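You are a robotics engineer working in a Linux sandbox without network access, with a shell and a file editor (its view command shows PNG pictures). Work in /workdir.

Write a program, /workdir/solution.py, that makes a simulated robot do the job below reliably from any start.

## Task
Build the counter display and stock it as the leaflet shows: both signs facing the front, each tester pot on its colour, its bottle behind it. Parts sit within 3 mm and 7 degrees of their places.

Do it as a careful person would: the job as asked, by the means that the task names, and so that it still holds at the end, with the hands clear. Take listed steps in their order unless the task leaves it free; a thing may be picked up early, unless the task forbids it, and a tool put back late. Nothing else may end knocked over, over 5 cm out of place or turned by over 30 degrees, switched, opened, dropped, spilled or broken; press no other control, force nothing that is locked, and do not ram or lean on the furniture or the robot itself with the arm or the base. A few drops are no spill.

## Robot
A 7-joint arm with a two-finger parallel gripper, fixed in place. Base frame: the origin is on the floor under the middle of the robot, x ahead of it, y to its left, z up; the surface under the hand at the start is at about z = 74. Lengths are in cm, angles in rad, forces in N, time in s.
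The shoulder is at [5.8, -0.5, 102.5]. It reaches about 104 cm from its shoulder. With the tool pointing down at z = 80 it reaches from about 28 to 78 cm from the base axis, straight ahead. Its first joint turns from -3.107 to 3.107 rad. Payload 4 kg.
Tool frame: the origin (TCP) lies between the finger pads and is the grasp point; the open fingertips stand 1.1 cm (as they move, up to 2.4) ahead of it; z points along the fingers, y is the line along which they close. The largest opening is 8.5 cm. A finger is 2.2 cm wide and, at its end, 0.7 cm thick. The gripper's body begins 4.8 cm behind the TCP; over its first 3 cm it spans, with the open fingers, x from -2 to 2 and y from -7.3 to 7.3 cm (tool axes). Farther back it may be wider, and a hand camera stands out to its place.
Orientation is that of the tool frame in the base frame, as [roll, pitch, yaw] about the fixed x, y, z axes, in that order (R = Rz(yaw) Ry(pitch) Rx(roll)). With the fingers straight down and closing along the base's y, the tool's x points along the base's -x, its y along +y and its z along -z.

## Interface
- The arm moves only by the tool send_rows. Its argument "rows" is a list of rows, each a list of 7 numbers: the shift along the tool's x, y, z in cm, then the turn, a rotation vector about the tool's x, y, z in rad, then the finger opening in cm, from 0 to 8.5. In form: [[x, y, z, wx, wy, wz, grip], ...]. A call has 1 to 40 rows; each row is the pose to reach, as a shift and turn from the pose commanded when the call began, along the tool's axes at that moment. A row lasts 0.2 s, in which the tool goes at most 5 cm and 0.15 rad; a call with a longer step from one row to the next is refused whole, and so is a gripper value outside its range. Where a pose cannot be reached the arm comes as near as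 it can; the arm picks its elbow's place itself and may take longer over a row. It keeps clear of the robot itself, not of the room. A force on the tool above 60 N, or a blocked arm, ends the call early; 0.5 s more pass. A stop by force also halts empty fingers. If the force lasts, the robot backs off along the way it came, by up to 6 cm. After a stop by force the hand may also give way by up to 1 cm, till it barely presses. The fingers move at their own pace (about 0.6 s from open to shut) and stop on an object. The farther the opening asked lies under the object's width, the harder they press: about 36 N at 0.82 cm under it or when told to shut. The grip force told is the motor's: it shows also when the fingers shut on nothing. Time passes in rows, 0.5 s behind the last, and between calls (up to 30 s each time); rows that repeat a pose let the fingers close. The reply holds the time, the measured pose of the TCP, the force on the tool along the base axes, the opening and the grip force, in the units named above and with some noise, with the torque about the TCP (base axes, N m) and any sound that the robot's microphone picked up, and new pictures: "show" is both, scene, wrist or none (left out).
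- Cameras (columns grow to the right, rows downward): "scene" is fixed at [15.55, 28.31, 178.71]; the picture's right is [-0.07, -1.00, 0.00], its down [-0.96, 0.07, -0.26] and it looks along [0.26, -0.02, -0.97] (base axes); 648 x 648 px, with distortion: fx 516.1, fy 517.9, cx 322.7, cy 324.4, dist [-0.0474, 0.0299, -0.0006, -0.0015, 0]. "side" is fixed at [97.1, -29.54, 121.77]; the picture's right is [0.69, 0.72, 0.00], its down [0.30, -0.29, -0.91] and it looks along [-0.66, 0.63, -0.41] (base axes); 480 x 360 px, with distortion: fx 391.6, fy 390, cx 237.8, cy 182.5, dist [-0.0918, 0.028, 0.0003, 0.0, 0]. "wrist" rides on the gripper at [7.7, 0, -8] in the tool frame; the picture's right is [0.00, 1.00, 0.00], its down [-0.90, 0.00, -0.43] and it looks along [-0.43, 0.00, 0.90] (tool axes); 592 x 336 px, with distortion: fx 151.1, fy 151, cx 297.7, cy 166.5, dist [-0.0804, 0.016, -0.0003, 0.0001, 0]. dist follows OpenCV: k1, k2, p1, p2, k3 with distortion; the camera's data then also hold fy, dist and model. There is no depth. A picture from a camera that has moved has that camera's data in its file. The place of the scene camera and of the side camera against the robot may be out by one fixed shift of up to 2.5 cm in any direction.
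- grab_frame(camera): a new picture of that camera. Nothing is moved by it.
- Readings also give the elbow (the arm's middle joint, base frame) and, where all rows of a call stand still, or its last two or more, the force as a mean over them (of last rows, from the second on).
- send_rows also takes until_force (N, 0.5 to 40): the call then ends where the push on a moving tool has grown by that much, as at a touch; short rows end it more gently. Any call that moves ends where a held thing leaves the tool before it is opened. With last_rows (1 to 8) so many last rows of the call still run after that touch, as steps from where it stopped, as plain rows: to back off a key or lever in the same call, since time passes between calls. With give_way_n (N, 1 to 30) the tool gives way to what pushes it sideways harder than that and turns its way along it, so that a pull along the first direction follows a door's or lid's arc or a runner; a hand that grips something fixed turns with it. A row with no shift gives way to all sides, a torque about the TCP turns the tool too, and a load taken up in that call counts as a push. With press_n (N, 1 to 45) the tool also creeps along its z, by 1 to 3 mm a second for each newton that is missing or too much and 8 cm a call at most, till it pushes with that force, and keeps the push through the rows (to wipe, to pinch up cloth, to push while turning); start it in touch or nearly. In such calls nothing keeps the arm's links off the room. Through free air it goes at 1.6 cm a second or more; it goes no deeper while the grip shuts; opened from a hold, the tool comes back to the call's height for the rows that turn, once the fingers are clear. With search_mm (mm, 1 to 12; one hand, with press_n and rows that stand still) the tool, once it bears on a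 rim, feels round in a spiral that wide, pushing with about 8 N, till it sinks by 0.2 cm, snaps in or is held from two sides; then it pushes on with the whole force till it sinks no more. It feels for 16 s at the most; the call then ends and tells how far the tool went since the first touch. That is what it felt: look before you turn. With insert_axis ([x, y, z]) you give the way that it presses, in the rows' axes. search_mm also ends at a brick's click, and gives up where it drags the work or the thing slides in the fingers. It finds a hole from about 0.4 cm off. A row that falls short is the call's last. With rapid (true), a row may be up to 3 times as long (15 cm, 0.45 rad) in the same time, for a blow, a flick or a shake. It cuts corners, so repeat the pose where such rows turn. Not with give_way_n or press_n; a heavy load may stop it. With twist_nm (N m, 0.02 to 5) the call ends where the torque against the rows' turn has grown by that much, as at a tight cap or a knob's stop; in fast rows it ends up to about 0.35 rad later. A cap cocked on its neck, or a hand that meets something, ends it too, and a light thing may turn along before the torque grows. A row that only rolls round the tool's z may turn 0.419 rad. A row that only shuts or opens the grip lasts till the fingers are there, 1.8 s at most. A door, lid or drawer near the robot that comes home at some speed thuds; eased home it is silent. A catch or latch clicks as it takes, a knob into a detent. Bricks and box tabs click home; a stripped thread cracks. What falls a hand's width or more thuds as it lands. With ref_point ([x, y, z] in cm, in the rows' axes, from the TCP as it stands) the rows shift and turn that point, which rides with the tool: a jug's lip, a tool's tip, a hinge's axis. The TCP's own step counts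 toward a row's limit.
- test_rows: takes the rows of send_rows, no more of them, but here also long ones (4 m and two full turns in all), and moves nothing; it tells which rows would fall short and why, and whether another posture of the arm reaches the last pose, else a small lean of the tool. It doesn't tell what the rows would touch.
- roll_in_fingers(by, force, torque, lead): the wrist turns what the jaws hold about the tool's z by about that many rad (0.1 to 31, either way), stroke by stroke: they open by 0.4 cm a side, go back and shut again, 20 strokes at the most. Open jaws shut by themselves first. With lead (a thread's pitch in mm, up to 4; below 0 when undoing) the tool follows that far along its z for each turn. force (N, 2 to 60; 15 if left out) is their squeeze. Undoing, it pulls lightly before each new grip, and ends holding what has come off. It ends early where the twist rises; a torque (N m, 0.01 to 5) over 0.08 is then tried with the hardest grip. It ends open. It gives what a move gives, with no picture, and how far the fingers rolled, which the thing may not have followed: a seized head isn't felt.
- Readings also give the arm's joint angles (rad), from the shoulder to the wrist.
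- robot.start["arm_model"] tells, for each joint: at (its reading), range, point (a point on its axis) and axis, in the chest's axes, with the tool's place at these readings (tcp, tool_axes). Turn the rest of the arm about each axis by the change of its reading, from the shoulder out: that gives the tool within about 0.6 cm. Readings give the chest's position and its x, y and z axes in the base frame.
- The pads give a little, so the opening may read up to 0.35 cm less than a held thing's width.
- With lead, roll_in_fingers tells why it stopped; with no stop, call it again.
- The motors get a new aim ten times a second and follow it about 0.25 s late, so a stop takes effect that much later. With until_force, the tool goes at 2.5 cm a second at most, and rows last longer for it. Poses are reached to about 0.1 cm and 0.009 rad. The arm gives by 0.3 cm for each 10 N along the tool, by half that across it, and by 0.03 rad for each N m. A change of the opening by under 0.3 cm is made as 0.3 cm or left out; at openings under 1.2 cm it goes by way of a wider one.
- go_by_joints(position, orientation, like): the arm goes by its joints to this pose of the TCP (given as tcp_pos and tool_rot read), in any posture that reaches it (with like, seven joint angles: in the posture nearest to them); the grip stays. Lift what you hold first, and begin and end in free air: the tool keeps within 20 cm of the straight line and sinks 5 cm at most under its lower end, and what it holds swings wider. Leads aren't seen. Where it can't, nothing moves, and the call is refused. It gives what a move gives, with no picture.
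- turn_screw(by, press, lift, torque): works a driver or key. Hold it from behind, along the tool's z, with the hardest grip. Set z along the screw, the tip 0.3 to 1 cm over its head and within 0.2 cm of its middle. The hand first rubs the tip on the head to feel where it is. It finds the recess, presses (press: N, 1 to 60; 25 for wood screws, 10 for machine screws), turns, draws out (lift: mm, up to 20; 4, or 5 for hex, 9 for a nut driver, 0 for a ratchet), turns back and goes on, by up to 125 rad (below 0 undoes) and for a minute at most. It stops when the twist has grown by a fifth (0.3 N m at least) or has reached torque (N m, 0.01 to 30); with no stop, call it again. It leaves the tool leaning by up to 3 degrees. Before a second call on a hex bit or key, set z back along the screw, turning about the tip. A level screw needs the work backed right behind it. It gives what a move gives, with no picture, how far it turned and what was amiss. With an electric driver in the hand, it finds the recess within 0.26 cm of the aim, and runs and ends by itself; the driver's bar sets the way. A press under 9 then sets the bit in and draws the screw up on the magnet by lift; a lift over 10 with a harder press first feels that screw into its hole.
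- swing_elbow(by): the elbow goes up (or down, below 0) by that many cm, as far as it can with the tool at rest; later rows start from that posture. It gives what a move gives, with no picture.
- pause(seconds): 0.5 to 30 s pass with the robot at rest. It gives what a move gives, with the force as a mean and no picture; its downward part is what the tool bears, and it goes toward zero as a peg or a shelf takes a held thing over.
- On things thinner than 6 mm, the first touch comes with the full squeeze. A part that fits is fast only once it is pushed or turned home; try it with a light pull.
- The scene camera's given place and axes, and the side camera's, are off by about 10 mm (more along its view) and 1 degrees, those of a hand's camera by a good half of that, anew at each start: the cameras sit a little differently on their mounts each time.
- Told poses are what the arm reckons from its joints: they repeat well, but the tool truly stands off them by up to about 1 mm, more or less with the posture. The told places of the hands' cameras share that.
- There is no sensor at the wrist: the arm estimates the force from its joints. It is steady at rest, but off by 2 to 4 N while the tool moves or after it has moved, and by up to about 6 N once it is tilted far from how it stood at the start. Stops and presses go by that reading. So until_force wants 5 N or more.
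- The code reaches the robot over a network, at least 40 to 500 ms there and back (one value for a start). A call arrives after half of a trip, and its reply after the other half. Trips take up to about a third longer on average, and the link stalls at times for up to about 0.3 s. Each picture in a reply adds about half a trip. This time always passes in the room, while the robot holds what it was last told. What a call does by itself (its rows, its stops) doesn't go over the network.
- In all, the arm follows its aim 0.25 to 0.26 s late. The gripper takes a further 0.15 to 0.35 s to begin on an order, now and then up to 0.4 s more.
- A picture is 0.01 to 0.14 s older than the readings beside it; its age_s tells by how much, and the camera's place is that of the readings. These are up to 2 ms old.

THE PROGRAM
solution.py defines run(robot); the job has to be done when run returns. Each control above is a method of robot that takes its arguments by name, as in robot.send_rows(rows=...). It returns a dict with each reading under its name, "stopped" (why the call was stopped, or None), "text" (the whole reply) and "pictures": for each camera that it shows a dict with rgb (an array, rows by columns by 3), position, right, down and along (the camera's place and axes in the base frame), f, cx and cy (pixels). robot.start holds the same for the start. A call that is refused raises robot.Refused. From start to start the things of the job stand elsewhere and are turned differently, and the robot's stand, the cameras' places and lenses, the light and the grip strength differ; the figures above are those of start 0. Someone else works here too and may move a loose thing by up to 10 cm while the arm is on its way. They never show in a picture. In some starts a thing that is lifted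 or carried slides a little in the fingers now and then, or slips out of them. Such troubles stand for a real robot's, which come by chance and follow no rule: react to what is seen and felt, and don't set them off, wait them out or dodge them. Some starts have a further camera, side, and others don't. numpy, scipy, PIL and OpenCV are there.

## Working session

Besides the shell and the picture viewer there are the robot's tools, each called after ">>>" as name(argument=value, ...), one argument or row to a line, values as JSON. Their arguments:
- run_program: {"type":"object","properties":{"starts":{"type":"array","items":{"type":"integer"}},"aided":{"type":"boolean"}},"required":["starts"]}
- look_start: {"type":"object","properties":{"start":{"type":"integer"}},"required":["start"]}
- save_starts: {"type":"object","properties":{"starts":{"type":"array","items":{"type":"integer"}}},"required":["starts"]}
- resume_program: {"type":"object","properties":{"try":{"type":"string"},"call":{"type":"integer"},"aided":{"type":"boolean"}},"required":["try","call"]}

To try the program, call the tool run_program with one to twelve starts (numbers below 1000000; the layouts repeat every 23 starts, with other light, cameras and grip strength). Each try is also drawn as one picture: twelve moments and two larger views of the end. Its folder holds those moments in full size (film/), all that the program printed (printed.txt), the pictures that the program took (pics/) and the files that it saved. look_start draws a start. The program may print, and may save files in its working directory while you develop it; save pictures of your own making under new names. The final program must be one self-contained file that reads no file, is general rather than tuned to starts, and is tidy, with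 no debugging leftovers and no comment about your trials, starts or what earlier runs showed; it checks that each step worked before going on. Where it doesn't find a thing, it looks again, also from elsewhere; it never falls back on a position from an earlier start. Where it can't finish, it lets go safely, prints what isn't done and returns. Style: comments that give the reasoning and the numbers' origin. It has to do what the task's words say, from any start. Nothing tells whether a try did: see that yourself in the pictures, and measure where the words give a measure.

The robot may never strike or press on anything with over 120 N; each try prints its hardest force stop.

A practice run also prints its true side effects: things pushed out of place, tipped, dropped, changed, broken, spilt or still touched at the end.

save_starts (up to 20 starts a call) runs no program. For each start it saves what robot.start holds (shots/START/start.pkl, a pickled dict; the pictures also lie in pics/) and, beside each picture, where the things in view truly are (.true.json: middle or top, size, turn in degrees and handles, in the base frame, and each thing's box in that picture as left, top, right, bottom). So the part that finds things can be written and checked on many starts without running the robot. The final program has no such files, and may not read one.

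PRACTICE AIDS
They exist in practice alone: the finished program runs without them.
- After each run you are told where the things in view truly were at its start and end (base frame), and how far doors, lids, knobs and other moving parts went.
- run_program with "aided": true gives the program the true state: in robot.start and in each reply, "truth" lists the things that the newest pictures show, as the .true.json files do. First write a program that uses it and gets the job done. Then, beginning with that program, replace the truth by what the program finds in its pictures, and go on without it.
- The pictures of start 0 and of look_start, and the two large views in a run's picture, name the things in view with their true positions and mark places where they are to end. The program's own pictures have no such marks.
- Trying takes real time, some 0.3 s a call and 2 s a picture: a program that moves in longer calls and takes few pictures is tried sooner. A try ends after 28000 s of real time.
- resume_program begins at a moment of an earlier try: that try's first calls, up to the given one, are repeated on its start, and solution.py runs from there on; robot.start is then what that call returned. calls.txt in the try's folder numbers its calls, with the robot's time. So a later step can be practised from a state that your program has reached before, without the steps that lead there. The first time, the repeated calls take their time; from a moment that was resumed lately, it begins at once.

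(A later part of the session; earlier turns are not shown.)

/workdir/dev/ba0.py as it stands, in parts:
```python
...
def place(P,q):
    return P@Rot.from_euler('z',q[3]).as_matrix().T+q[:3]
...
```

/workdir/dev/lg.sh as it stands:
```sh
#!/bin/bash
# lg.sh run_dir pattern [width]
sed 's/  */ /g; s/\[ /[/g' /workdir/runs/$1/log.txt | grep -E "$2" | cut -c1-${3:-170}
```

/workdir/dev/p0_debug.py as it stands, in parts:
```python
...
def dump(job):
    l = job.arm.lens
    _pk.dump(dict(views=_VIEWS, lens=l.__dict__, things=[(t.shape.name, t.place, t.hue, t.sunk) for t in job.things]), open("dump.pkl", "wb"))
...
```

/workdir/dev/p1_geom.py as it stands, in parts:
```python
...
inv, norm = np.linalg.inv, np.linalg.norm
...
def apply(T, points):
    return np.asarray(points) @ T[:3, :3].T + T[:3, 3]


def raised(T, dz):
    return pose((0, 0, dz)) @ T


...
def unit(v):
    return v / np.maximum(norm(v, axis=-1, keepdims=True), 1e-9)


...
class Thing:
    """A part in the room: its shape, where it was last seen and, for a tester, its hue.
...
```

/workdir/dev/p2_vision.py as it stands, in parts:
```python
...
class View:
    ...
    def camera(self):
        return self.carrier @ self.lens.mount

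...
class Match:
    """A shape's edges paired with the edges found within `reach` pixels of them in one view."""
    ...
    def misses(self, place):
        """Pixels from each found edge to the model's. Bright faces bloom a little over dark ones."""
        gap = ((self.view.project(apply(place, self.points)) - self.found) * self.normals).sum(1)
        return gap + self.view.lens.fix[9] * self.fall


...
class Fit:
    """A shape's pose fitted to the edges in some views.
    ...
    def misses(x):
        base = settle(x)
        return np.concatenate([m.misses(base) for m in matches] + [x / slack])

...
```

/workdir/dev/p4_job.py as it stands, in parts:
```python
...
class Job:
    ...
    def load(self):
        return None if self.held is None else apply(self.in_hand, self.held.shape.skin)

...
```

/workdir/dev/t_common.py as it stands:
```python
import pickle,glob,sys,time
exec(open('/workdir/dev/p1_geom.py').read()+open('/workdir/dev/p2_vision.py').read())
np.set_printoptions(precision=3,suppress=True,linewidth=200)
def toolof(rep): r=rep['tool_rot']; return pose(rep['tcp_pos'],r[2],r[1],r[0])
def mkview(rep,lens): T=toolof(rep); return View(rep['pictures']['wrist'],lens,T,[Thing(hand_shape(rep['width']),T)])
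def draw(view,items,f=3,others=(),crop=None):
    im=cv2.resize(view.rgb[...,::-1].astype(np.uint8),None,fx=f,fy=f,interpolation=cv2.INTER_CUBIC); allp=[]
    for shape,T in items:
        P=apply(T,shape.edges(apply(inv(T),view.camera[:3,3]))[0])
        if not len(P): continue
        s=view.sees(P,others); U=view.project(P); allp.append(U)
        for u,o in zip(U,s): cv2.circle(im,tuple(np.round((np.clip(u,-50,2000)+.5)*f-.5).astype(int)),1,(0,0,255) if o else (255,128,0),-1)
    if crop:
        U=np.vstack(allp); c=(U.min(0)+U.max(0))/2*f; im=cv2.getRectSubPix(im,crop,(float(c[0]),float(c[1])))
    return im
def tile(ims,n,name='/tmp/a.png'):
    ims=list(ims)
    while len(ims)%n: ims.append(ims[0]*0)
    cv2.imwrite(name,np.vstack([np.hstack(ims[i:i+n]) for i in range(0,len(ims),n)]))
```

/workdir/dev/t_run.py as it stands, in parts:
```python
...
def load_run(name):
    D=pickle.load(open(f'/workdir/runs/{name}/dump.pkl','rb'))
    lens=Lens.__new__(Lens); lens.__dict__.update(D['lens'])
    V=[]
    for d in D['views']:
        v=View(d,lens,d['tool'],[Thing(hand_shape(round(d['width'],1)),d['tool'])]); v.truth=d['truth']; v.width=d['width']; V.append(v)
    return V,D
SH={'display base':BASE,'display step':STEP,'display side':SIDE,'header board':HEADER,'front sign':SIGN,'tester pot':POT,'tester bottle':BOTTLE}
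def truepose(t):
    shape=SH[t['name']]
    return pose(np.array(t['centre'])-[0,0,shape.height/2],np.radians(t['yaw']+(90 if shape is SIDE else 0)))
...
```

View /tmp/a.png

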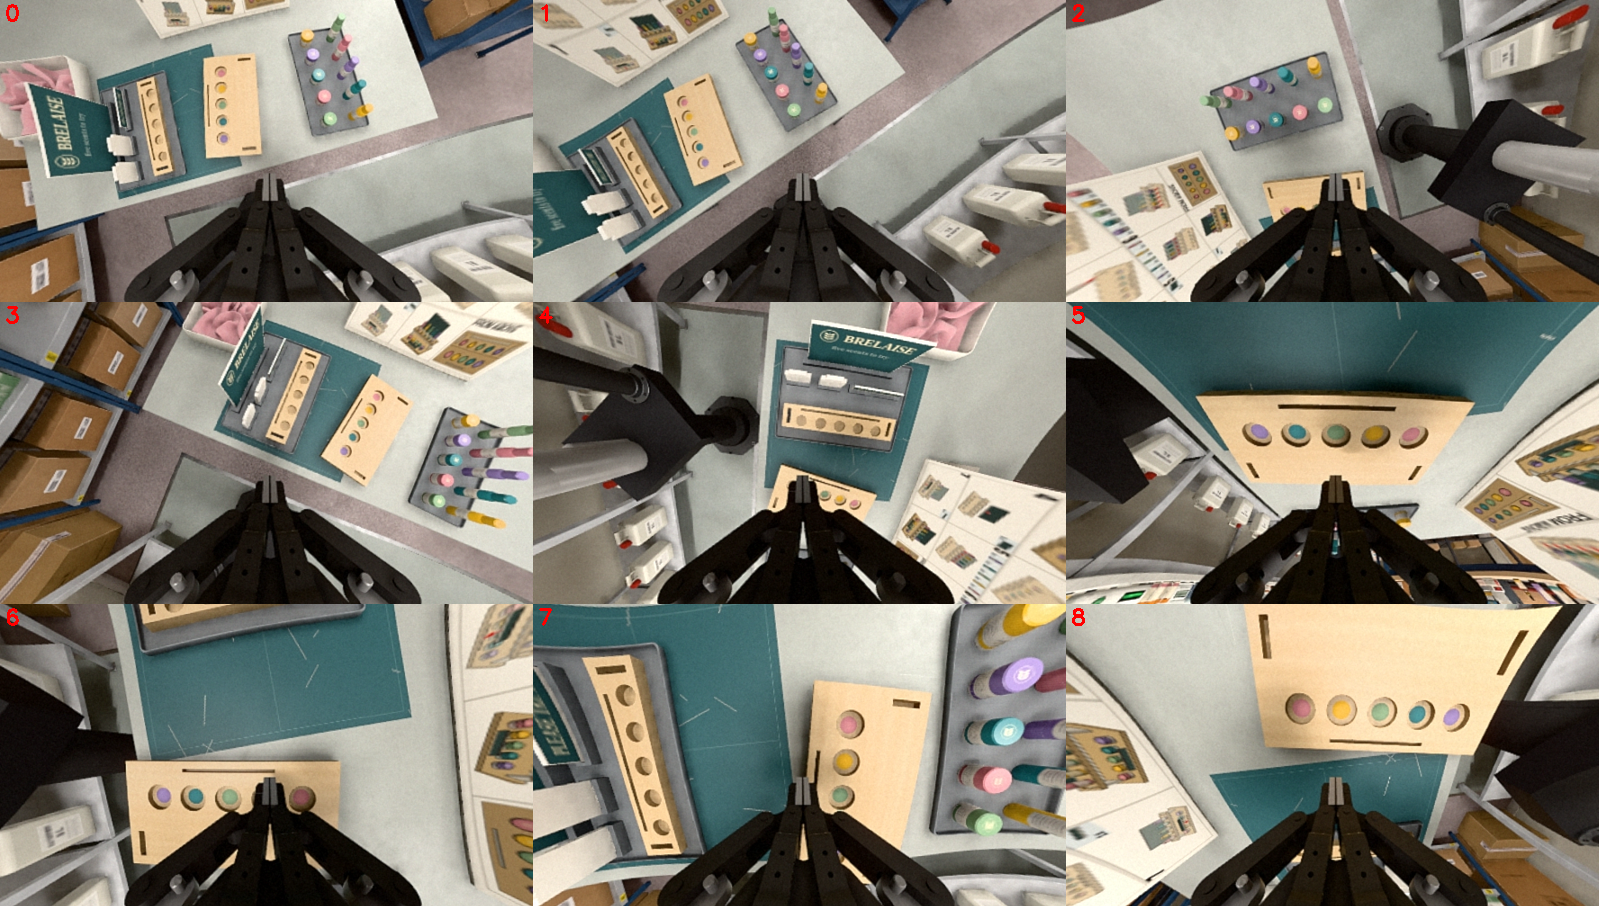

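```bash
cd /workdir && cat > /tmp/h.py <<'E'
import re,sys,glob
import numpy as np
for s in sys.argv[1:]:
    print('##',s)
    out=[];cur=''
    for l in open(f'/workdir/runs/{s}/log.txt'):
        if l.startswith('====='): cur=l.split()[1]; out.append('\n'+cur+':')
        if l.startswith('HAND'):
            m=re.search(r'truth-off \[(.*?)\] tilt (\S+) loose (\S+) \[(.*?)\] w (\S+)',l)
            if not m: out.append('?'); continue
            v=np.array(m.group(1).split(),float); d=np.array(m.group(4).split(),float)
            out.append(' [%.2f %.2f t%s|s%.2f %.2f %.2f r%.0f w%s]'%(np.hypot(*v[:2]),v[2],m.group(2),float(m.group(3)),np.hypot(*d[:2]),d[2],np.degrees(np.linalg.norm(d[3:])),m.group(5)))
        if l.startswith('DOWN'):
            d=np.array(l.split('[')[1].split(']')[0].split(),float); out.append(' D%.2f'%d[2])
    print(''.join(out))
E
python3 /tmp/h.py 009_start1 009_start2 009_start3 009_start4
```

```text
## 009_start1

side: [0.13 0.00 t0|s0.82 0.15 -0.09 r2 w5.41] [0.12 -0.02 t2|s0.90 0.05 -0.05 r2 w5.41] [0.11 -0.05 t2|s0.94 0.02 0.01 r0 w5.41] D0.09
side: [0.04 0.04 t0|s0.96 0.08 -0.07 r1 w5.41] [0.05 -0.00 t2|s0.98 0.08 0.00 r2 w5.41] [0.03 -0.01 t1|s1.00 0.06 -0.05 r2 w5.41] D0.95 [0.04 -0.02 t1|s0.97 0.12 -0.14 r1 w5.41]
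step: [0.04 -0.09 t0|s0.98 0.01 -0.01 r1 w5.61] [0.04 -0.10 t0|s0.97 0.01 0.01 r0 w5.61] [0.04 -0.03 t0|s0.95 0.00 0.00 r0 w5.61] D-0.04
header: [0.03 -0.03 t0|s0.98 0.11 -0.05 r1 w0.49] [0.03 -0.03 t1|s0.73 0.25 0.14 r1 w0.49] [0.11 0.01 t1|s0.94 0.08 -0.08 r0 w0.49] D1.05 [0.09 -0.02 t2|s0.92 0.02 -0.05 r0 w0.49]
bottle: [0.07 -0.26 t1|s0.74 0.04 0.17 r3 w2.08] [0.08 -0.27 t0|s0.69 0.20 -0.25 r3 w2.08] [0.02 -0.26 t0|s0.72 0.26 -0.36 r3 w2.08] D0.08
bottle: [0.26 -0.31 t0|s0.81 0.03 0.14 r2 w2.08] [0.18 -0.37 t1|s0.87 0.10 -0.21 r3 w2.08] [0.27 -0.35 t0|s0.81 0.02 -0.08 r1 w2.08] D-0.02
bottle: [0.05 -0.66 t1|s0.89 0.09 0.31 r2 w2.08] [0.09 -0.65 t0|s0.46 0.28 -0.25 r0 w2.08] [0.11 -0.65 t0|s0.55 0.02 -0.24 r2 w2.08] [0.09 -0.60 t0|s0.51 0.08 -0.23 r0 w2.08]
bottle: [0.21 -0.32 t0|s0.70 0.01 0.08 r1 w2.08] [0.17 -0.02 t0|s0.70 0.22 -0.61 r3 w2.05] [0.13 -0.11 t0|s0.73 0.04 0.10 r4 w2.05] D0.13
bottle: [0.16 -0.29 t0|s0.67 0.12 -0.18 r2 w2.08] [0.16 -0.26 t0|s0.74 0.05 -0.06 r2 w2.08] [0.15 -0.28 t0|s0.82 0.10 0.28 r3 w2.08] D-0.08
pot: [0.22 -0.22 t0|s0.82 0.17 -0.11 r3 w3.43] [0.19 -0.25 t0|s0.87 0.03 -0.02 r1 w3.43] [0.20 -0.18 t0|s0.82 0.06 -0.07 r1 w3.43] D0.09
pot: [0.10 -0.20 t0|s0.85 0.06 0.20 r2 w3.43] [0.05 -0.24 t0|s0.73 0.06 0.23 r0 w3.43] [0.04 -0.24 t0|s0.70 0.06 0.15 r2 w3.43] D0.05
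pot: [0.01 -0.09 t0|s0.62 0.21 -0.04 r1 w3.43] [0.29 -0.04 t3|s0.86 0.18 -0.16 r2 w3.4] [0.22 -0.10 t2|s0.81 0.09 -0.09 r1 w3.4] D0.18
pot: [0.23 -0.17 t0|s0.64 0.07 -0.07 r1 w3.4]
## 009_start2

side: [0.09 -0.10 t0|s0.88 0.21 0.02 r2 w5.41] [0.09 -0.07 t1|s0.92 0.16 0.02 r2 w5.41] [0.11 -0.13 t1|s0.85 0.11 0.17 r2 w5.41] D-0.02
side: [0.10 -0.06 t0|s0.81 0.03 -0.06 r0 w5.41] [0.11 -0.09 t1|s0.89 0.10 -0.02 r1 w5.41] [0.09 -0.13 t1|s0.98 0.01 0.05 r1 w5.41] D0.02
step: [0.06 -0.06 t0|s0.97 0.01 -0.00 r0 w5.6] [0.10 -0.09 t0|s0.97 0.01 -0.01 r1 w5.6] [0.03 -0.02 t1|s0.97 0.01 -0.01 r1 w5.6] D0.05
header: [0.04 -0.09 t3|s0.96 0.08 0.04 r1 w0.48] [0.05 -0.08 t0|s0.98 0.04 0.04 r0 w0.48] [0.09 -0.11 t0|s0.98 0.05 0.12 r0 w0.48] D0.96 [0.10 -0.09 t0|s0.98 0.03 0.05 r0 w0.48]
bottle: [0.15 -0.62 t1|s0.93 0.05 0.04 r1 w2.08] [0.16 -0.56 t1|s0.78 0.03 0.40 r1 w2.08] [0.13 -0.59 t1|s0.67 0.18 0.43 r3 w2.08] D0.47 [0.16 -0.60 t0|s0.59 0.04 0.43 r2 w2.08]
bottle: [0.05 -0.24 t0|s0.86 0.03 0.11 r0 w2.08] [0.02 -0.21 t0|s0.74 0.20 0.06 r1 w2.08] [0.07 -0.24 t0|s0.68 0.12 -0.51 r3 w2.08] D0.01
bottle: [0.16 -0.43 t1|s0.64 0.12 0.27 r1 w2.08] [0.17 -0.42 t0|s0.67 0.33 0.23 r2 w2.08] [0.08 -0.44 t1|s0.62 0.30 0.43 r4 w2.08] D-0.18
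bottle: [0.09 -0.09 t0|s0.69 0.03 0.72 r3 w2.08] [0.04 -0.09 t0|s0.70 0.33 0.05 r2 w2.08] [0.05 -0.09 t0|s0.69 0.10 -0.07 r1 w2.08] D0.14
bottle: [0.06 -0.27 t1|s0.76 0.08 0.04 r1 w2.08] [0.06 -0.28 t0|s0.69 0.06 -0.08 r1 w2.08] [0.07 -0.21 t0|s0.68 0.04 -0.07 r0 w2.08] [0.07 -0.25 t0|s0.73 0.10 -0.09 r1 w2.08] [0.11 -0.21 t0|s0.40 0.01 -0.00 r0 w2.08] D0.84 [0.06 -0.25 t1|s0.57 0.09 -0.09 r2 w2.08]
pot: [0.14 -0.32 t0|s0.89 0.03 0.20 r2 w3.39] [0.11 -0.31 t0|s0.59 0.25 0.21 r8 w3.39] [0.12 -0.28 t0|s0.66 0.05 0.16 r4 w3.39] D-0.02
pot: [0.07 -0.19 t0|s0.90 0.06 0.01 r2 w3.39] [0.02 -0.18 t0|s0.65 0.02 0.23 r6 w3.39] [0.09 -0.15 t0|s0.72 0.08 0.33 r7 w3.39] D0.14
pot: [0.20 -0.12 t0|s0.65 0.03 0.37 r4 w3.44] [0.16 -0.13 t0|s0.61 0.11 -0.01 r5 w3.44] [0.17 -0.23 t0|s0.62 0.04 -0.06 r1 w3.44] D0.09
pot: [0.18 -0.16 t0|s0.68 0.16 -0.09 r2 w3.39] [0.11 -0.22 t0|s0.54 0.13 -0.12 r10 w3.39] [0.13 -0.23 t0|s0.59 0.07 -0.01 r7 w3.39] D0.07
pot: [0.23 -0.31 t0|s0.66 0.10 0.33 r4 w3.44] [0.26 -0.25 t0|s0.61 0.06 0.01 r2 w3.44] [0.20 -0.28 t0|s0.55 0.06 -0.03 r9 w3.44] D0.05
front: [0.11 -0.01 t1|s0.94 0.14 -0.01 r3 w0.4] [0.09 -0.06 t1|s0.94 0.14 0.01 r3 w0.4] [0.06 0.00 t1|s1.00 0.12 0.02 r3 w0.4] D0.13
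## 009_start3

side: [0.17 -0.01 t0|s0.96 0.10 0.06 r2 w5.41] [0.06 0.04 t1|s0.89 0.33 -0.20 r5 w5.41] [0.10 0.00 t1|s0.89 0.29 -0.20 r5 w5.41] D0.11
side: [0.12 0.08 t0|s0.55 0.47 0.75 r7 w5.41] [0.53 0.85 t6|s0.83 0.59 -0.98 r5 w5.41] [0.51 0.77 t6|s0.69 0.45 -0.81 r4 w5.41] D2.03 [0.53 0.80 t6|s0.83 0.59 -0.82 r6 w5.41]
step:
header:
bottle:
bottle:
bottle:
bottle:
bottle:
pot: [0.08 -0.22 t0|s0.82 0.13 -0.06 r2 w3.41] [0.09 -0.15 t1|s0.65 0.11 -0.06 r2 w3.41] [0.12 -0.17 t0|s0.67 0.07 0.01 r3 w3.41] D0.12
pot: [0.12 -0.03 t0|s0.80 0.05 0.10 r3 w3.41] [0.06 -0.06 t1|s0.75 0.04 -0.03 r1 w3.41] [0.09 -0.15 t1|s0.91 0.09 0.03 r3 w3.41] D0.18
pot: [0.23 -0.25 t0|s0.63 0.68 -0.49 r2 w3.41] [0.23 -0.26 t0|s0.80 0.20 -0.15 r0 w3.41] [0.14 -0.16 t0|s0.55 0.53 0.31 r4 w3.41] D-0.01
pot: [0.16 -0.27 t0|s0.71 0.01 0.05 r2 w3.41] [0.16 -0.33 t0|s0.64 0.00 0.03 r2 w3.41] [0.19 -0.30 t0|s0.71 0.01 0.05 r2 w3.41] D0.71 [0.17 -0.32 t0|s0.62 0.10 0.10 r2 w3.41]
pot: [0.01 -0.15 t0|s0.58 0.24 -0.17 r3 w3.41] [0.04 -0.17 t0|s0.75 0.11 -0.05 r2 w3.41] [0.01 -0.15 t0|s0.81 0.12 -0.06 r2 w3.41] D0.15
front:
## 009_start4

side: [0.18 0.18 t0|s0.81 0.10 -0.15 r0 w5.4] [0.11 0.15 t1|s0.86 0.01 -0.19 r1 w5.4] [0.16 0.13 t2|s0.98 0.05 -0.12 r0 w5.4] D0.25
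side: [0.22 0.18 t0|s0.87 0.10 -0.28 r0 w5.4] [0.17 0.21 t2|s0.94 0.07 -0.10 r0 w5.4] [0.21 0.19 t2|s0.90 0.06 -0.13 r1 w5.4] D0.27
step: [0.04 -0.08 t0|s0.89 0.01 0.00 r0 w5.61] [0.07 -0.05 t0|s0.90 0.01 -0.00 r0 w5.61] [0.10 -0.07 t0|s0.88 0.00 -0.00 r0 w5.61] D0.06
header: [0.17 0.14 t1|s0.94 0.01 -0.19 r1 w0.48] [0.19 0.15 t1|s0.93 0.10 -0.18 r0 w0.48] [0.21 0.13 t1|s0.96 0.13 -0.15 r1 w0.48] D0.20
bottle: [0.09 -0.21 t0|s0.87 0.01 0.13 r2 w2.08] [0.13 -0.24 t1|s0.79 0.01 0.07 r1 w2.08] [0.12 -0.25 t1|s0.79 0.01 0.05 r1 w2.08] D0.09
bottle: [0.14 -0.26 t0|s0.84 0.09 0.03 r1 w2.08] [0.04 -0.24 t1|s0.89 0.12 0.31 r3 w2.08] [0.07 -0.25 t0|s0.89 0.11 0.27 r3 w2.08] D0.09
bottle: [0.29 -0.22 t1|s0.68 0.06 0.02 r2 w2.08] [0.14 -0.25 t1|s0.88 0.08 0.15 r3 w2.08] [0.11 -0.24 t1|s0.97 0.07 0.13 r2 w2.08] D0.06
bottle:
bottle: [0.15 -0.21 t0|s0.56 0.77 -0.08 r3 w2.08] [0.22 -0.18 t1|s0.79 0.07 -0.18 r1 w2.08] [0.07 -0.20 t0|s0.87 0.08 0.20 r3 w2.08] D0.03
pot: [0.08 -0.17 t0|s0.71 0.15 -0.10 r3 w3.4] [0.08 0.08 t0|s0.63 0.17 -0.10 r5 w3.4] [0.13 0.02 t0|s0.90 0.10 -0.28 r3 w3.4] D0.63 [0.16 -0.31 t1|s0.41 0.34 -0.41 r6 w3.4]
pot: [0.26 -0.12 t1|s0.68 0.03 0.00 r2 w3.44] [0.19 -0.15 t1|s0.93 0.08 -0.01 r1 w3.44] [0.18 -0.14 t1|s0.90 0.01 0.00 r1 w3.44] D0.81 [0.27 -0.18 t0|s1.00 0.03 0.03 r1 w3.4]
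pot: [0.15 -0.08 t0|s0.72 0.14 -0.03 r1 w3.4] [0.15 -0.10 t0|s0.79 0.07 -0.05 r1 w3.4] [0.14 -0.07 t1|s0.79 0.15 -0.07 r0 w3.4] D0.14
pot: [0.12 -0.12 t0|s0.67 0.40 -0.09 r3 w3.4] [0.30 -0.17 t4|s0.71 0.08 -0.01 r4 w3.4] [0.25 -0.24 t3|s0.76 0.09 0.01 r4 w3.4] D0.77 [0.30 -0.24 t5|s0.75 0.04 0.02 r5 w3.4]
pot: [0.22 -0.08 t0|s0.63 0.29 -0.14 r3 w3.4] [0.16 -0.15 t0|s0.71 0.03 -0.03 r1 w3.4] [0.17 -0.15 t0|s0.81 0.04 -0.04 r1 w3.4] D0.92 [0.17 -0.16 t0|s0.83 0.03 0.02 r1 w3.4]
front:
```

```bash
cd /workdir/dev
cp /tmp/h.py t_hand.py
python3 - <<'E'
from t_run import *
V,D=load_run('009_start7')
for t in V[0].truth: print({k:v for k,v in t.items() if k not in('box','boxes')})
print()
for t in V[-1].truth: print(t['name'],t['centre'],t.get('size'),t.get('tilt'))
print(len(V))
E
```

```text
{'name': 'display base', 'centre': [46.4, 27.9, 74.9], 'size': [29.0, 15.0, 1.8], 'yaw': 136.0, 'tilt': 0, 'foot_top_z': [74.0, 75.8]}
{'name': 'display side', 'centre': [20.2, 50.2, 77.8], 'size': [0.8, 5.4, 6.5], 'yaw': -44.0, 'tilt': 0, 'foot_top_z': [74.6, 81.1]}
{'name': 'display side', 'centre': [14.9, 44.8, 77.8], 'size': [0.8, 5.4, 6.5], 'yaw': -44.0, 'tilt': 0, 'foot_top_z': [74.6, 81.1]}
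{'name': 'display step', 'centre': [29.0, 47.1, 75.1], 'size': [28.6, 5.6, 1.4], 'yaw': 46.0, 'tilt': 0, 'foot_top_z': [74.4, 75.8]}
{'name': 'header board', 'centre': [19.2, 56.7, 80.9], 'size': [20.0, 0.5, 12.6], 'yaw': 46.0, 'tilt': 3, 'foot_top_z': [74.6, 87.2]}
{'name': 'front sign', 'centre': [28.2, 58.4, 76.0], 'size': [12.0, 0.4, 2.9], 'yaw': 46.0, 'tilt': 0, 'foot_top_z': [74.6, 77.5]}
{'name': 'tester pot', 'centre': [58.4, 7.8, 76.0], 'size': [3.5, 3.5, 3.2], 'yaw': -47.0, 'tilt': 0, 'foot_top_z': [74.4, 77.6]}
{'name': 'tester bottle', 'centre': [73.0, 10.5, 78.0], 'size': [2.6, 2.6, 7.2], 'yaw': -47.0, 'tilt': 0, 'foot_top_z': [74.4, 81.6]}
{'name': 'tester pot', 'centre': [72.0, 20.5, 76.0], 'size': [3.5, 3.5, 3.2], 'yaw': -47.0, 'tilt': 0, 'foot_top_z': [74.4, 77.6]}
{'name': 'tester bottle', 'centre': [59.4, -2.3, 78.0], 'size': [2.6, 2.6, 7.2], 'yaw': -47.0, 'tilt': 0, 'foot_top_z': [74.4, 81.6]}
{'name': 'tester pot', 'centre': [53.9, 3.5, 76.0], 'size': [3.5, 3.5, 3.2], 'yaw': -47.0, 'tilt': 0, 'foot_top_z': [74.4, 77.6]}
{'name': 'tester bottle', 'centre': [77.5, 14.7, 78.0], 'size': [2.6, 2.6, 7.2], 'yaw': -47.0, 'tilt': 0, 'foot_top_z': [74.4, 81.6]}
{'name': 'tester pot', 'centre': [63.0, 12.0, 76.0], 'size': [3.5, 3.5, 3.2], 'yaw': -47.0, 'tilt': 0, 'foot_top_z': [74.4, 77.6]}
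{'name': 'tester bottle', 'centre': [63.9, 1.9, 78.0], 'size': [2.6, 2.6, 7.2], 'yaw': -47.0, 'tilt': 0, 'foot_top_z': [74.4, 81.6]}
{'name': 'tester pot', 'centre': [67.5, 16.3, 76.0], 'size': [3.5, 3.5, 3.2], 'yaw': -47.0, 'tilt': 0, 'foot_top_z': [74.4, 77.6]}
{'name': 'tester bottle', 'centre': [68.5, 6.2, 78.0], 'size': [2.6, 2.6, 7.2], 'yaw': -47.0, 'tilt': 0, 'foot_top_z': [74.4, 81.6]}

display base [46.3, 27.8, 74.9] [29.0, 15.0, 1.8] 0
display side [52.6, 15.9, 78.0] [0.8, 5.4, 6.5] 0
display side [34.1, 33.6, 78.0] [0.8, 5.4, 6.5] 0
display step [43.4, 24.8, 81.0] [28.6, 5.6, 1.4] 0
header board [42.4, 23.7, 87.0] [20.0, 0.5, 12.6] 4
front sign [50.7, 32.4, 76.4] [12.0, 0.4, 2.9] 0
tester pot [55.1, 23.1, 76.6] [3.5, 3.5, 3.2] 0
tester bottle [51.0, 18.8, 84.5] [2.6, 2.6, 7.2] 0
tester pot [51.5, 26.3, 76.6] [3.5, 3.5, 3.2] 0
tester bottle [47.5, 22.1, 84.5] [2.6, 2.6, 7.2] 0
tester pot [48.1, 29.7, 76.6] [3.5, 3.5, 3.2] 0
tester bottle [44.0, 25.3, 84.5] [2.6, 2.6, 7.2] 0
tester pot [44.6, 33.1, 76.6] [3.5, 3.5, 3.2] 0
tester bottle [40.6, 28.7, 84.5] [2.6, 2.6, 7.2] 0
tester pot [41.2, 36.3, 76.6] [3.5, 3.5, 3.2] 0
tester bottle [37.0, 32.1, 84.5] [2.6, 2.6, 7.2] 0
125
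```

```bash
cd /workdir/dev && ./lg.sh 009_start7 "=====|view" | tr -d '\n' | sed 's/view//g; s/=====/\n/g' | cut -c1-120; python3 - <<'E'
from t_run import *
V,D=load_run('009_start7')
def ov(i,name,f=4,crop=(800,520)):
    v=V[i]; T=[t for t in v.truth if name in t['name']]
    t=min(T,key=lambda t:norm(np.array(t['centre'])-v.carrier[:3,3]))
    return draw(v,[(SH[t['name']],truepose(t))],f,crop=crop)
tile([ov(i,'bottle',3,(530,480)) for i in (43,44,47)]+[ov(i,'pot',3,(530,480)) for i in (80,81,84)],3)
E
```

```text
  0  1  2  3  4  5  6  7  8  9
 side  10  11  12  13  14  15  16
 side  17  18  19  20  21  22  23
 step  24  25  26  27  28  29  30
 header board  31  32  33  34  35  36  37  38
 bottle  39  40  41  42  43  44  45
 bottle  46  47  48  49  50  51  52
 bottle  53  54  55  56  57  58  59  60
 bottle  61  62  63  64  65  66  67
 bottle  68  69  70  71  72  73  74  75
 pot  76  77  78  79  80  81  82  83
 pot  84  85  86  87  88  89  90  91
 pot  92  93  94  95  96  97  98  99
 pot  100  101  102  103  104  105  106  107
 pot  108  109  110  111  112  113  114  115
 front sign  116  117  118  119  120  121  122  123  124
```

View /tmp/a.png

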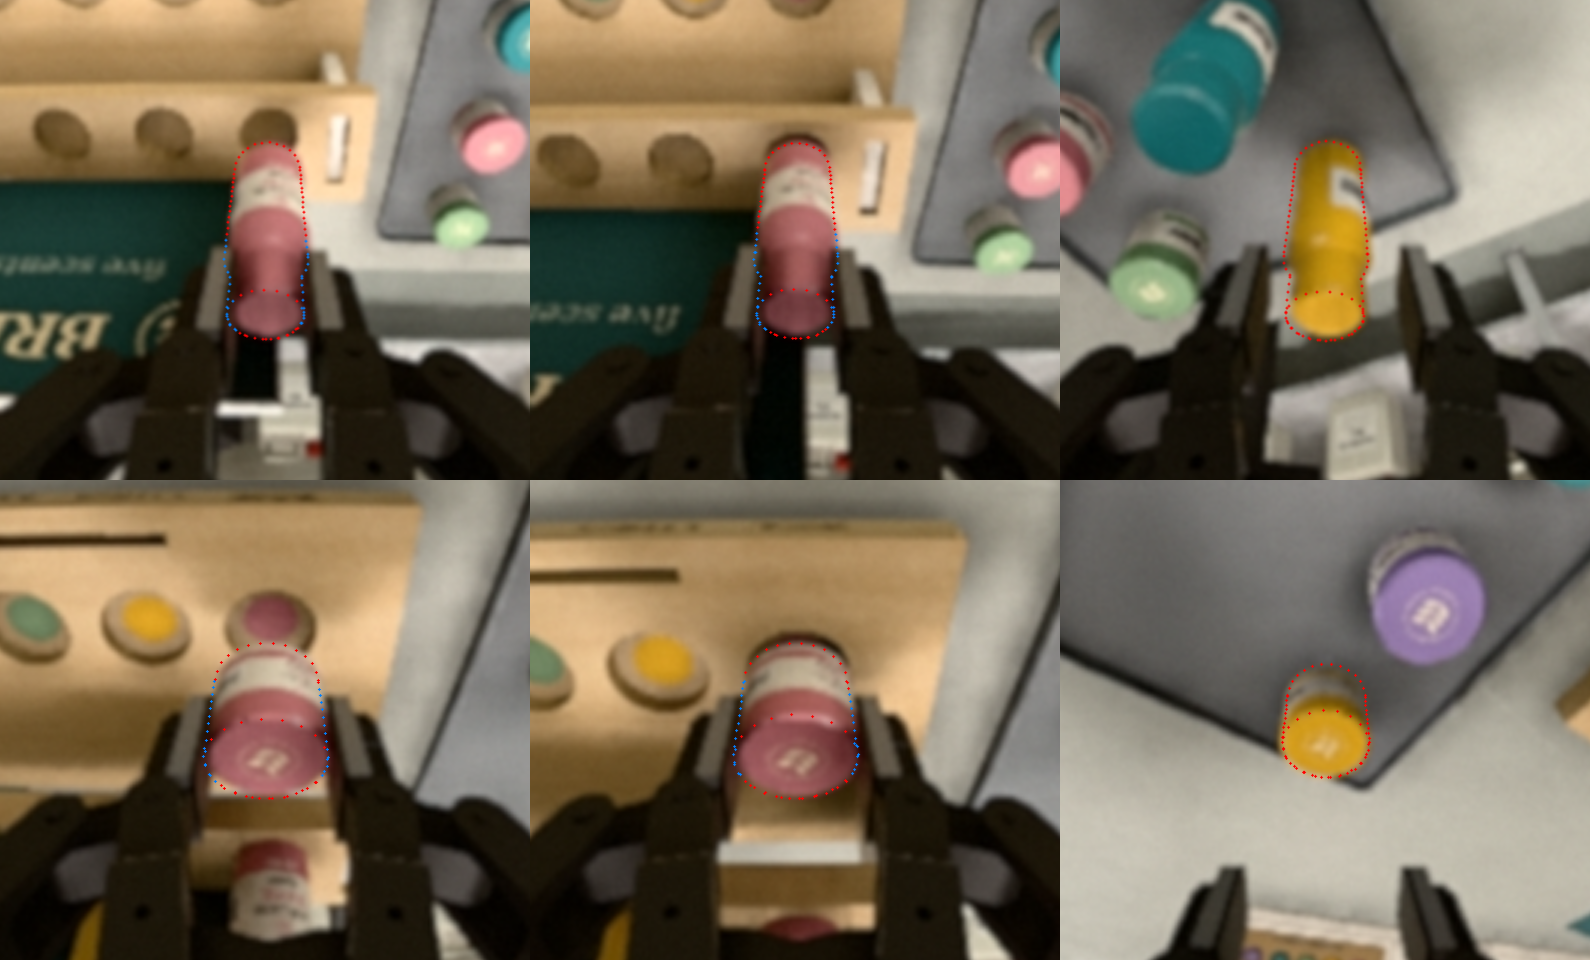

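```bash
cd /workdir/dev && python3 - <<'E'
from t_run import *
import collections
acc=collections.defaultdict(list)
for s in (1,2,3,4,7,8):
    V,D=load_run(f'009_start{s}')
    for v in V[10:]:
        allT=[Thing(SH[t['name']],truepose(t)) for t in v.truth if t['name'] in SH]
        for t,th in zip([t for t in v.truth if t['name'] in SH],allT):
            if 'tester' not in t['name'] or t['tilt']>0: continue
            if abs(th.place[2,3]-74.4)>0.06 and not (v.width<3.5 and norm(th.place[:2,3]-v.carrier[:2,3])<2 and th.place[2,3]>76): continue
            if norm(th.place[:3,3]-v.camera[:3,3])>20: continue
            oth=[o for o in allT if o is not th]
            f=Fit(th,raised(th.place,-0.05),[v],[.07,.07,.001,.001,.001,.1],(2,1.5),oth)
            m=Match(v,th,f.place,2.0,oth)
            if len(m.points)<30: continue
            miss=m.misses(f.place); depth=apply(inv(v.camera),apply(f.place,m.points))[:,2]
            eye=apply(inv(f.place),v.camera[:3,3]); 
            for p,e,d in zip(m.points,miss,depth):
                near=unit(p[:2])@unit(eye[:2])
                key=(th.shape.name,round(p[2]*2)/2 if abs(p[2]-th.shape.height)>.01 and p[2]>.01 else ('top' if p[2]>1 else 'bot'), round(float(norm(p[:2])),2), 'near' if near>.6 else 'far' if near<-.5 else 'side')
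                acc[key].append(e*d/151)
for k in sorted(acc,key=str):
    a=np.array(acc[k])
    if len(a)>150: print(k,len(a),'model outside by %.3f'%np.median(a),'sd %.3f'%a.std())
E
```

```text
('bottle', 'bot', 1.29, 'near') 1653 model outside by 0.043 sd 0.068
('bottle', 'bot', 1.29, 'side') 1028 model outside by 0.022 sd 0.062
('bottle', 'top', 1.04, 'far') 601 model outside by 0.061 sd 0.067
('bottle', 'top', 1.04, 'near') 730 model outside by -0.003 sd 0.075
('bottle', 'top', 1.04, 'side') 459 model outside by 0.017 sd 0.077
('bottle', 'top', 1.05, 'far') 1374 model outside by 0.043 sd 0.054
('bottle', 'top', 1.05, 'side') 878 model outside by 0.020 sd 0.046
('bottle', 0.0, 1.29, 'side') 395 model outside by 0.008 sd 0.048
('bottle', 0.5, 1.29, 'side') 393 model outside by 0.001 sd 0.049
('bottle', 1.0, 1.29, 'side') 805 model outside by 0.001 sd 0.061
('bottle', 1.5, 1.29, 'side') 791 model outside by -0.008 sd 0.051
('bottle', 2.0, 1.29, 'side') 388 model outside by -0.018 sd 0.053
('bottle', 2.5, 1.29, 'side') 773 model outside by -0.017 sd 0.056
('bottle', 3.0, 1.29, 'side') 767 model outside by -0.018 sd 0.055
('bottle', 3.5, 1.29, 'side') 766 model outside by -0.012 sd 0.052
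('bottle', 4.0, 1.29, 'side') 352 model outside by -0.006 sd 0.036
('bottle', 4.5, 1.29, 'side') 581 model outside by -0.002 sd 0.031
('bottle', 5.0, 1.29, 'side') 1353 model outside by -0.006 sd 0.036
('bottle', 6.0, 1.05, 'side') 199 model outside by 0.011 sd 0.032
('bottle', 6.5, 1.05, 'side') 344 model outside by 0.009 sd 0.032
('bottle', 7.0, 1.05, 'side') 195 model outside by 0.005 sd 0.029
('pot', 'bot', 1.7, 'near') 1969 model outside by 0.064 sd 0.065
('pot', 'bot', 1.7, 'side') 1276 model outside by 0.030 sd 0.062
('pot', 'top', 1.68, 'far') 1152 model outside by 0.009 sd 0.048
('pot', 'top', 1.68, 'near') 1448 model outside by -0.030 sd 0.065
('pot', 'top', 1.68, 'side') 1257 model outside by 0.016 sd 0.060
('pot', 'top', 1.7, 'far') 2505 model outside by 0.027 sd 0.043
('pot', 'top', 1.7, 'side') 1755 model outside by 0.022 sd 0.047
('pot', 0.0, 1.7, 'side') 481 model outside by 0.008 sd 0.061
('pot', 0.5, 1.7, 'side') 457 model outside by 0.003 sd 0.055
('pot', 1.0, 1.7, 'side') 835 model outside by -0.004 sd 0.056
('pot', 1.5, 1.7, 'side') 397 model outside by -0.004 sd 0.067
('pot', 2.0, 1.7, 'side') 816 model outside by 0.019 sd 0.061
('pot', 2.5, 1.7, 'side') 822 model outside by 0.004 sd 0.055
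('pot', 3.0, 1.7, 'side') 412 model outside by -0.006 sd 0.052
```

```bash
cd /workdir/dev && for s in 1 2 4 7 8; do ./lg.sh 009_start$s "^fit (step|base)" | awk '{printf "%s:%s/%s ", substr($2,1,1),$4,$5}'; echo; echo; done | sed 's/0\././g' | cut -c1-900; ./lg.sh 009_start1 "view|HOST" | grep -B1 HOST | head -3;  ./lg.sh 009_start3 "view|TROUBLE|sign|print" | tail -22; ./lg.sh 009_start1 "." 250 | tail -4
```

```text
b:.912/91 b:.773/66 b:.915/82 b:.897/263 b:.966/235 b:.923/274 s:.994/308 s:.974/493 s:.978/179 s:.978/182 s:.962/182 b:.986/141 s:.951/182 b:.961/152 b:.978/179 s:.978/275 s:.927/151 s:.887/159 s:.597/196 s:.889/244 s:.867/241 s:.879/240 s:.847/222 s:.823/220 s:.81/221 s:.4/150 s:.379/177 s:.361/183 s:.775/173 s:.758/186 s:.773/185 s:.77/165 s:.774/164 s:.716/162 b:.868/242 b:.833/234 b:.829/251 b:.824/74 b:.789/76 b:.809/89 b:.86/200 b:.862/203 b:.812/208 

b:1.0/87 b:1.0/64 b:.835/79 b:.958/95 b:1.0/73 b:.978/91 s:.99/308 s:.982/496 s:.973/182 s:.967/182 s:.967/182 b:1.0/134 s:.973/182 b:.993/147 b:1.0/183 s:.896/288 s:.718/131 s:.843/121 s:.802/182 s:.61/228 s:.649/191 s:.597/233 s:.667/171 s:.542/155 s:.527/188 s:.557/174 s:.647/116 s:.592/152 s:.805/128 s:.583/132 s:.627/142 s:.4/105 s:.415/123 s:.51/149 s:.598/102 b:.97/66 b:1.0/73 b:.912/91 b:.973/73 b:.929/85 b:.943/106 b:.81/216 b:.821/195 b:.813/214 b:.821/201 b:.851/181 b:.768/198 b:.88/166 b:.923/142 b:.751/173 b:.553/85 b:.518/83 b:.675/77 

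b:.918/97 b:.971/69 b:.832/107 b:.888/107 b:.961/76 b:.841/126 s:1.0/308 s:.963/518 s:.887/204 s:.887/204 s:.897/204 b:1.0/134 s:.882/204 b:.986/146 b:.976/168 s:.844/308 s:.823/130 s:.736/144 s:.81/174 s:.898/244 s:.871/240 s:.888/241 s:.888/224 s:.86/221 s:.841/220 s:.841/195 s:.859/192 s:.825/189 s:.868/167 s:.821/162 s:.851/161 b:.921/242 b:.874/239 b:.876/250 b:.899/199 b:.884/190 b:.874/206 b:.932/207 b:.85/207 b:.896/212 b:.953/192 b:.989/187 b:.932/192 b:.928/181 b:.916/179 b:.901/182 

b:.986/73 b:.783/60 b:.846/78 b:.871/85 b:.803/61 b:.827/75 s:1.0/308 s:.987/477 s:.968/158 s:.975/158 s:.93/158 b:.98/148 s:.943/158 b:.939/165 b:.989/174 s:.903/236 s:.843/159 s:.74/150 s:.756/172 s:.819/243 s:.859/241 s:.792/240 s:.818/225 s:.827/220 s:.784/222 s:.793/198 s:.755/192 s:.696/194 s:.741/174 s:.728/173 s:.676/173 s:.673/150 s:.711/149 s:.667/150 b:.93/243 b:.911/237 b:.896/230 b:.906/213 b:.879/198 b:.863/211 b:.905/211 b:.908/206 b:.912/204 b:.943/194 b:.967/184 b:.968/189 b:.994/170 b:.982/164 b:.913/184 b:.787/75 b:.551/49 b:.743/74 

b:.944/71 b:.924/66 b:.941/68 b:.954/109 b:.77/74 b:.866/119 s:.987/308 s:.92/563 s:.863/249 s:.855/249 s:.863/248 b:.993/146 s:.843/248 b:.976/165 b:.989/177 s:.921/290 s:.738/141 s:.691/139 s:.548/188 s:.898/245 s:.851/242 s:.884/241 s:.751/177 s:.676/148 s:.756/172 s:.73/137 s:.722/108 s:.57/114 s:.455/123 s:.431/109 s:.458/142 b:.876/169 b:.854/158 b:.917/156 b:.945/165 b:.903/155 b:.855/159 b:.872/172 b:.801/171 b:.763/177 b:.983/117 b:.952/124 b:.917/133 b:.894/66 b:.861/72 b:.916/83 

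 view 59
HOST MOVED
--
print 0.156
 view 69
fit front sign sup 0.0 0 d [0. 0. -0. 0. 0. -0.] truth-off [0.05 0. 0.07] tilt 0
TROUBLE front sign moved [34.98 58.62 86.24]
 view 70
 view 71
spot front sign [(1.45, 0.88, 88), (1.15, 0.72, 31), (1.09, 0.68, 145)] truth-off [0.07 -0.02 -0.01] tilt 0
 view 72
fit front sign sup 0.866 82 d [-0.04 0.078 0.001 0.008 0. -0.001] truth-off [-0.01 -0. -0.01] tilt 0
print 0.113
 view 73
fit front sign sup 0.0 0 d [-0. 0. 0. 0. -0. 0.] truth-off [-0.01 -0. -0.01] tilt 0
TROUBLE front sign moved [34.98 58.69 86.19]
 view 74
 view 75
spot front sign [(1.44, 0.85, 88), (1.1, 0.77, 44), (1.1, 0.77, 44)] truth-off [0.09 -0. -0. ] tilt 0
 view 76
fit front sign sup 0.902 82 d [-0.015 0.059 0.001 0.005 -0. -0.003] truth-off [0.04 0.02 -0. ] tilt 0
print 0.134
 view 77
fit front sign sup 0.0 0 d [0. 0. 0. 0. -0. -0.] truth-off [0.04 0.02 -0. ] tilt 0
TROUBLE front sign moved [34.96 58.6 86.21]
 view 107
HAND pot truth-off [-0.02 0.23 -0.17] tilt 0 loose 0.643 [0.039 0.059 -0.069 -0.018 -0.002 0. ] w 3.4
fit pot sup 0.659 41 d [0.01 0.004 -0.007 -0.003 0.001 -0. ] truth-off [-0.01 0.24 -0.18] tilt 0
 [593s] rows 31 [52.8 30.39 100.92] F [0.3 -1.2 2. ] M [0.38 -0.02 -0.13] w 3.4 ff 26.9 q [0.5 1. -0.1 0.4 -0.1 2. -0.5] out of reach, approached as far as the arm can: row 24 (row 24: joint 6 at its end (1 is at the shoulder); short by 0.4 cm and 0.
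```

```bash
cd /workdir/dev && ./lg.sh 009_start1 "." 900 | tail -1; ./lg.sh 009_start1 "rows" 200 | tail -8 | cut -c1-160; python3 - <<'E'
from t_run import *
ims=[]
for r,idx in (('009_start1',[59]),('009_start3',[72,73]),('009_start2',[72]),('009_start4',[-4,-2])):
    V,D=load_run(r)
    for i in idx: ims.append(V[i].rgb[...,::-1].astype(np.uint8))
tile(ims,3)
import pickle
print(pickle.load(open('/workdir/shots/1/start.pkl','rb'))['arm_model']['range'])
E
```

```text
 [593s] rows 31 [52.8 30.39 100.92] F [0.3 -1.2 2. ] M [0.38 -0.02 -0.13] w 3.4 ff 26.9 q [0.5 1. -0.1 0.4 -0.1 2. -0.5] out of reach, approached as far as the arm can: row 24 (row 24: joint 6 at its end (1 is at the shoulder); short by 0.4 cm and 0.07 rad)
 [563s] rows 8 [46.19 39.97 82.89] F [1.8 3. -0.1] M [-0.47 0.28 -0.7 ] w 4.09 ff 0.1 q [1.1 0.8 0.2 1.6 0.4 0.7 1.7] 
 [572s] rows 30 [53.2 30.97 97.93] F [0. 0.2 1.1] M [-0.06 -0.04 0.14] w 4.59 ff 0.1 q [0.5 1. -0.1 0.4 -0.1 2. -0.4] 
 [578s] rows 25 [62.14 27.03 85.95] F [0.2 0.4 0.7] M [-0.07 -0.01 -0.19] w 4.59 ff 0.0 q [0.3 0.8 0.1 1.4 -0.6 0.8 -1.7] 
 [580s] rows 5 [62.07 26.97 80.99] F [1.7 2.1 1.2] M [-0.05 0.22 -0.01] w 4.59 ff 0.1 q [0.3 0.8 0.1 1.5 -0.6 0.7 -1.7] 
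 [582s] rows 9 until_force=8 [62.28 26.96 78.19] F [1. 1.6 0.8] M [-0.26 0.14 0.15] w 4.59 ff 0.1 q [0.3 0.9 0.1 1.5 -0.7 0.7 -1.6] 
 [584s] rows 6 [62.28 26.97 78.23] F [1.2 2. 1.4] M [-0.27 0.17 -0.03] w 3.4 ff 27.4 q [0.3 0.9 0.1 1.5 -0.7 0.7 -1.6] 
 [587s] rows 10 [62.31 26.91 81.12] F [0.6 1.2 0.7] M [-0.09 0.18 -0.25] w 3.4 ff 27.7 q [0.3 0.8 0.1 1.4 -0.6 0.7 -1.7] 
 [593s] rows 31 [52.8 30.39 100.92] F [0.3 -1.2 2. ] M [0.38 -0.02 -0.13] w 3.4 ff 26.9 q [0.5 1. -0.1 0.4 -0.1 2. -0.5] out of reach, approached as far as the 
[[-3.05433, 3.05433], [-2.19911, 2.19911], [-3.05433, 3.05433], [0.03491, 2.53073], [-3.05433, 3.05433], [-2.04204, 2.04204], [-3.05433, 3.05433]]
```

View /tmp/a.png

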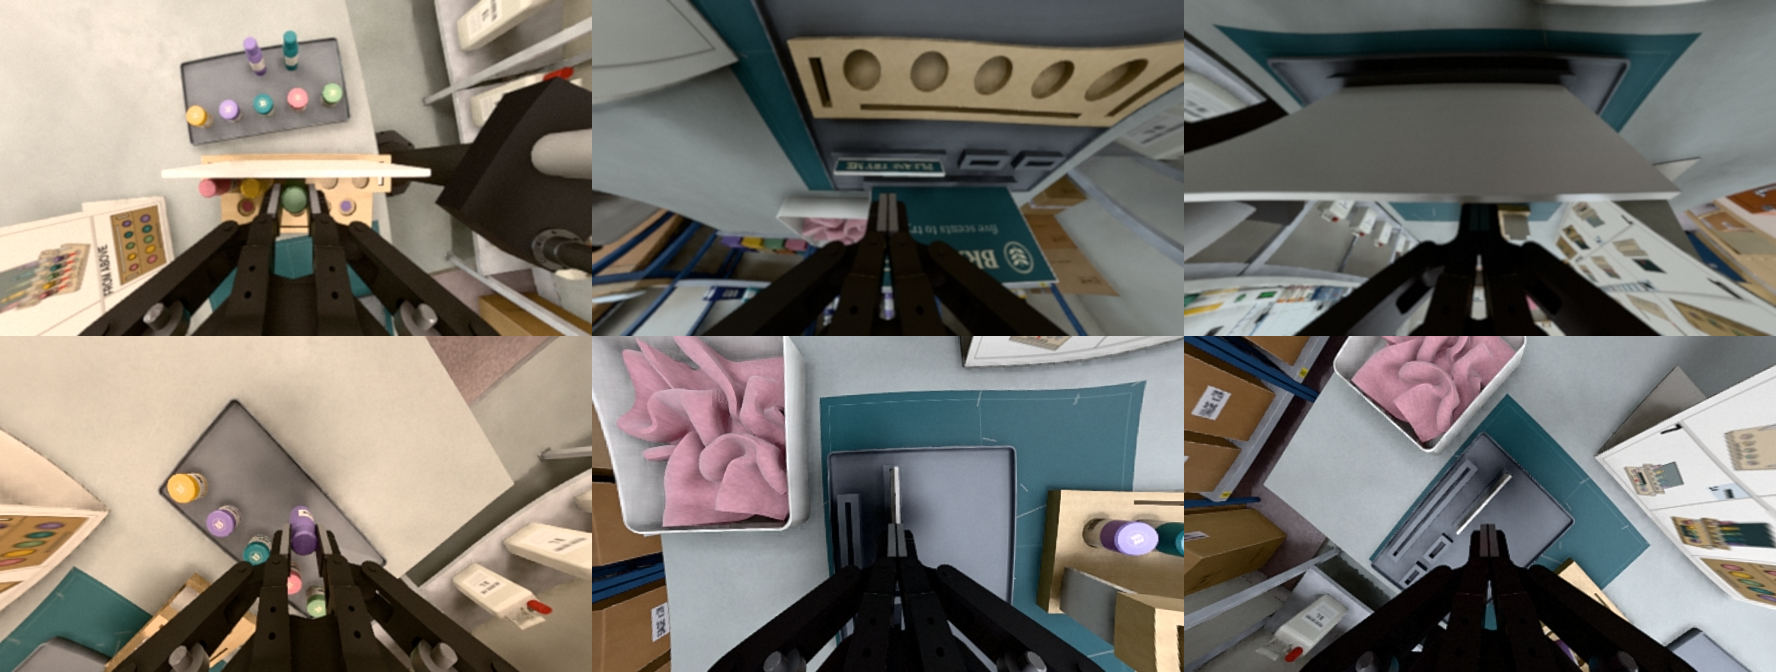

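```bash
cd /workdir/dev && cat > t_moved.py <<'E'
import pickle,sys,numpy as np
for r in sys.argv[1:]:
    D=pickle.load(open(f'/workdir/runs/{r}/dump.pkl','rb')); known=[]; out=[]
    for i,v in enumerate(D['views']):
        T=v['truth'] or []; new=[]
        for t in T:
            c=np.array(t['centre']); K=[k for k in known if k['name']==t['name']]
            k=min(K,key=lambda k:np.linalg.norm(c-k['c'])) if K else None
            if k is not None and np.linalg.norm(c-k['c'])<0.25: k['seen']=i; continue
            new.append(t)
        for t in new:
            c=np.array(t['centre']); K=[k for k in known if k['name']==t['name'] and k['seen']<i]
            n=sum(k['name']==t['name'] for k in known); full={'display side':2,'tester pot':5,'tester bottle':5}.get(t['name'],1)
            if n<full: known.append(dict(name=t['name'],c=c,seen=i,held=False)); continue
            k=min(K,key=lambda k:np.linalg.norm(c-k['c'])-50*k['held'])
            held=np.linalg.norm(c-v['tool'][:3,3])<7 and v['width']>0.2 and 'base' not in t['name']
            if not held and not k['held']: out.append('v%d %s %s t%s'%(i,t['name'].split()[1],np.round(c-k['c'],1),t['tilt']))
            k.update(c=c,seen=i,held=held)
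        for k in known:
            if np.linalg.norm(k['c']-v['tool'][:3,3])>12: k['held']=False if k['seen']==i else k['held']
    print(r,'; '.join(out)[:600])
E
python3 t_moved.py 009_start{1,2,3,4,5,7,8}
```

```text
009_start1 v35 sign [-0.2  0.2  0.1] t5
009_start2 
009_start3 v39 side [-1.6  2.4 -2.4] t90
009_start4 v34 sign [-0.5  0.5  0. ] t10; v117 sign [ 0.2 -0.4  0. ] t10
009_start5 
009_start7 v34 sign [-0.2  0.2  0.1] t5
009_start8 v103 board [-0.5 -0.4  0. ] t4; v112 board [0.7 0.4 0. ] t4; v124 board [-0.6 -0.3  0. ] t4; v131 bottle [0.3 0.  0. ] t0
```

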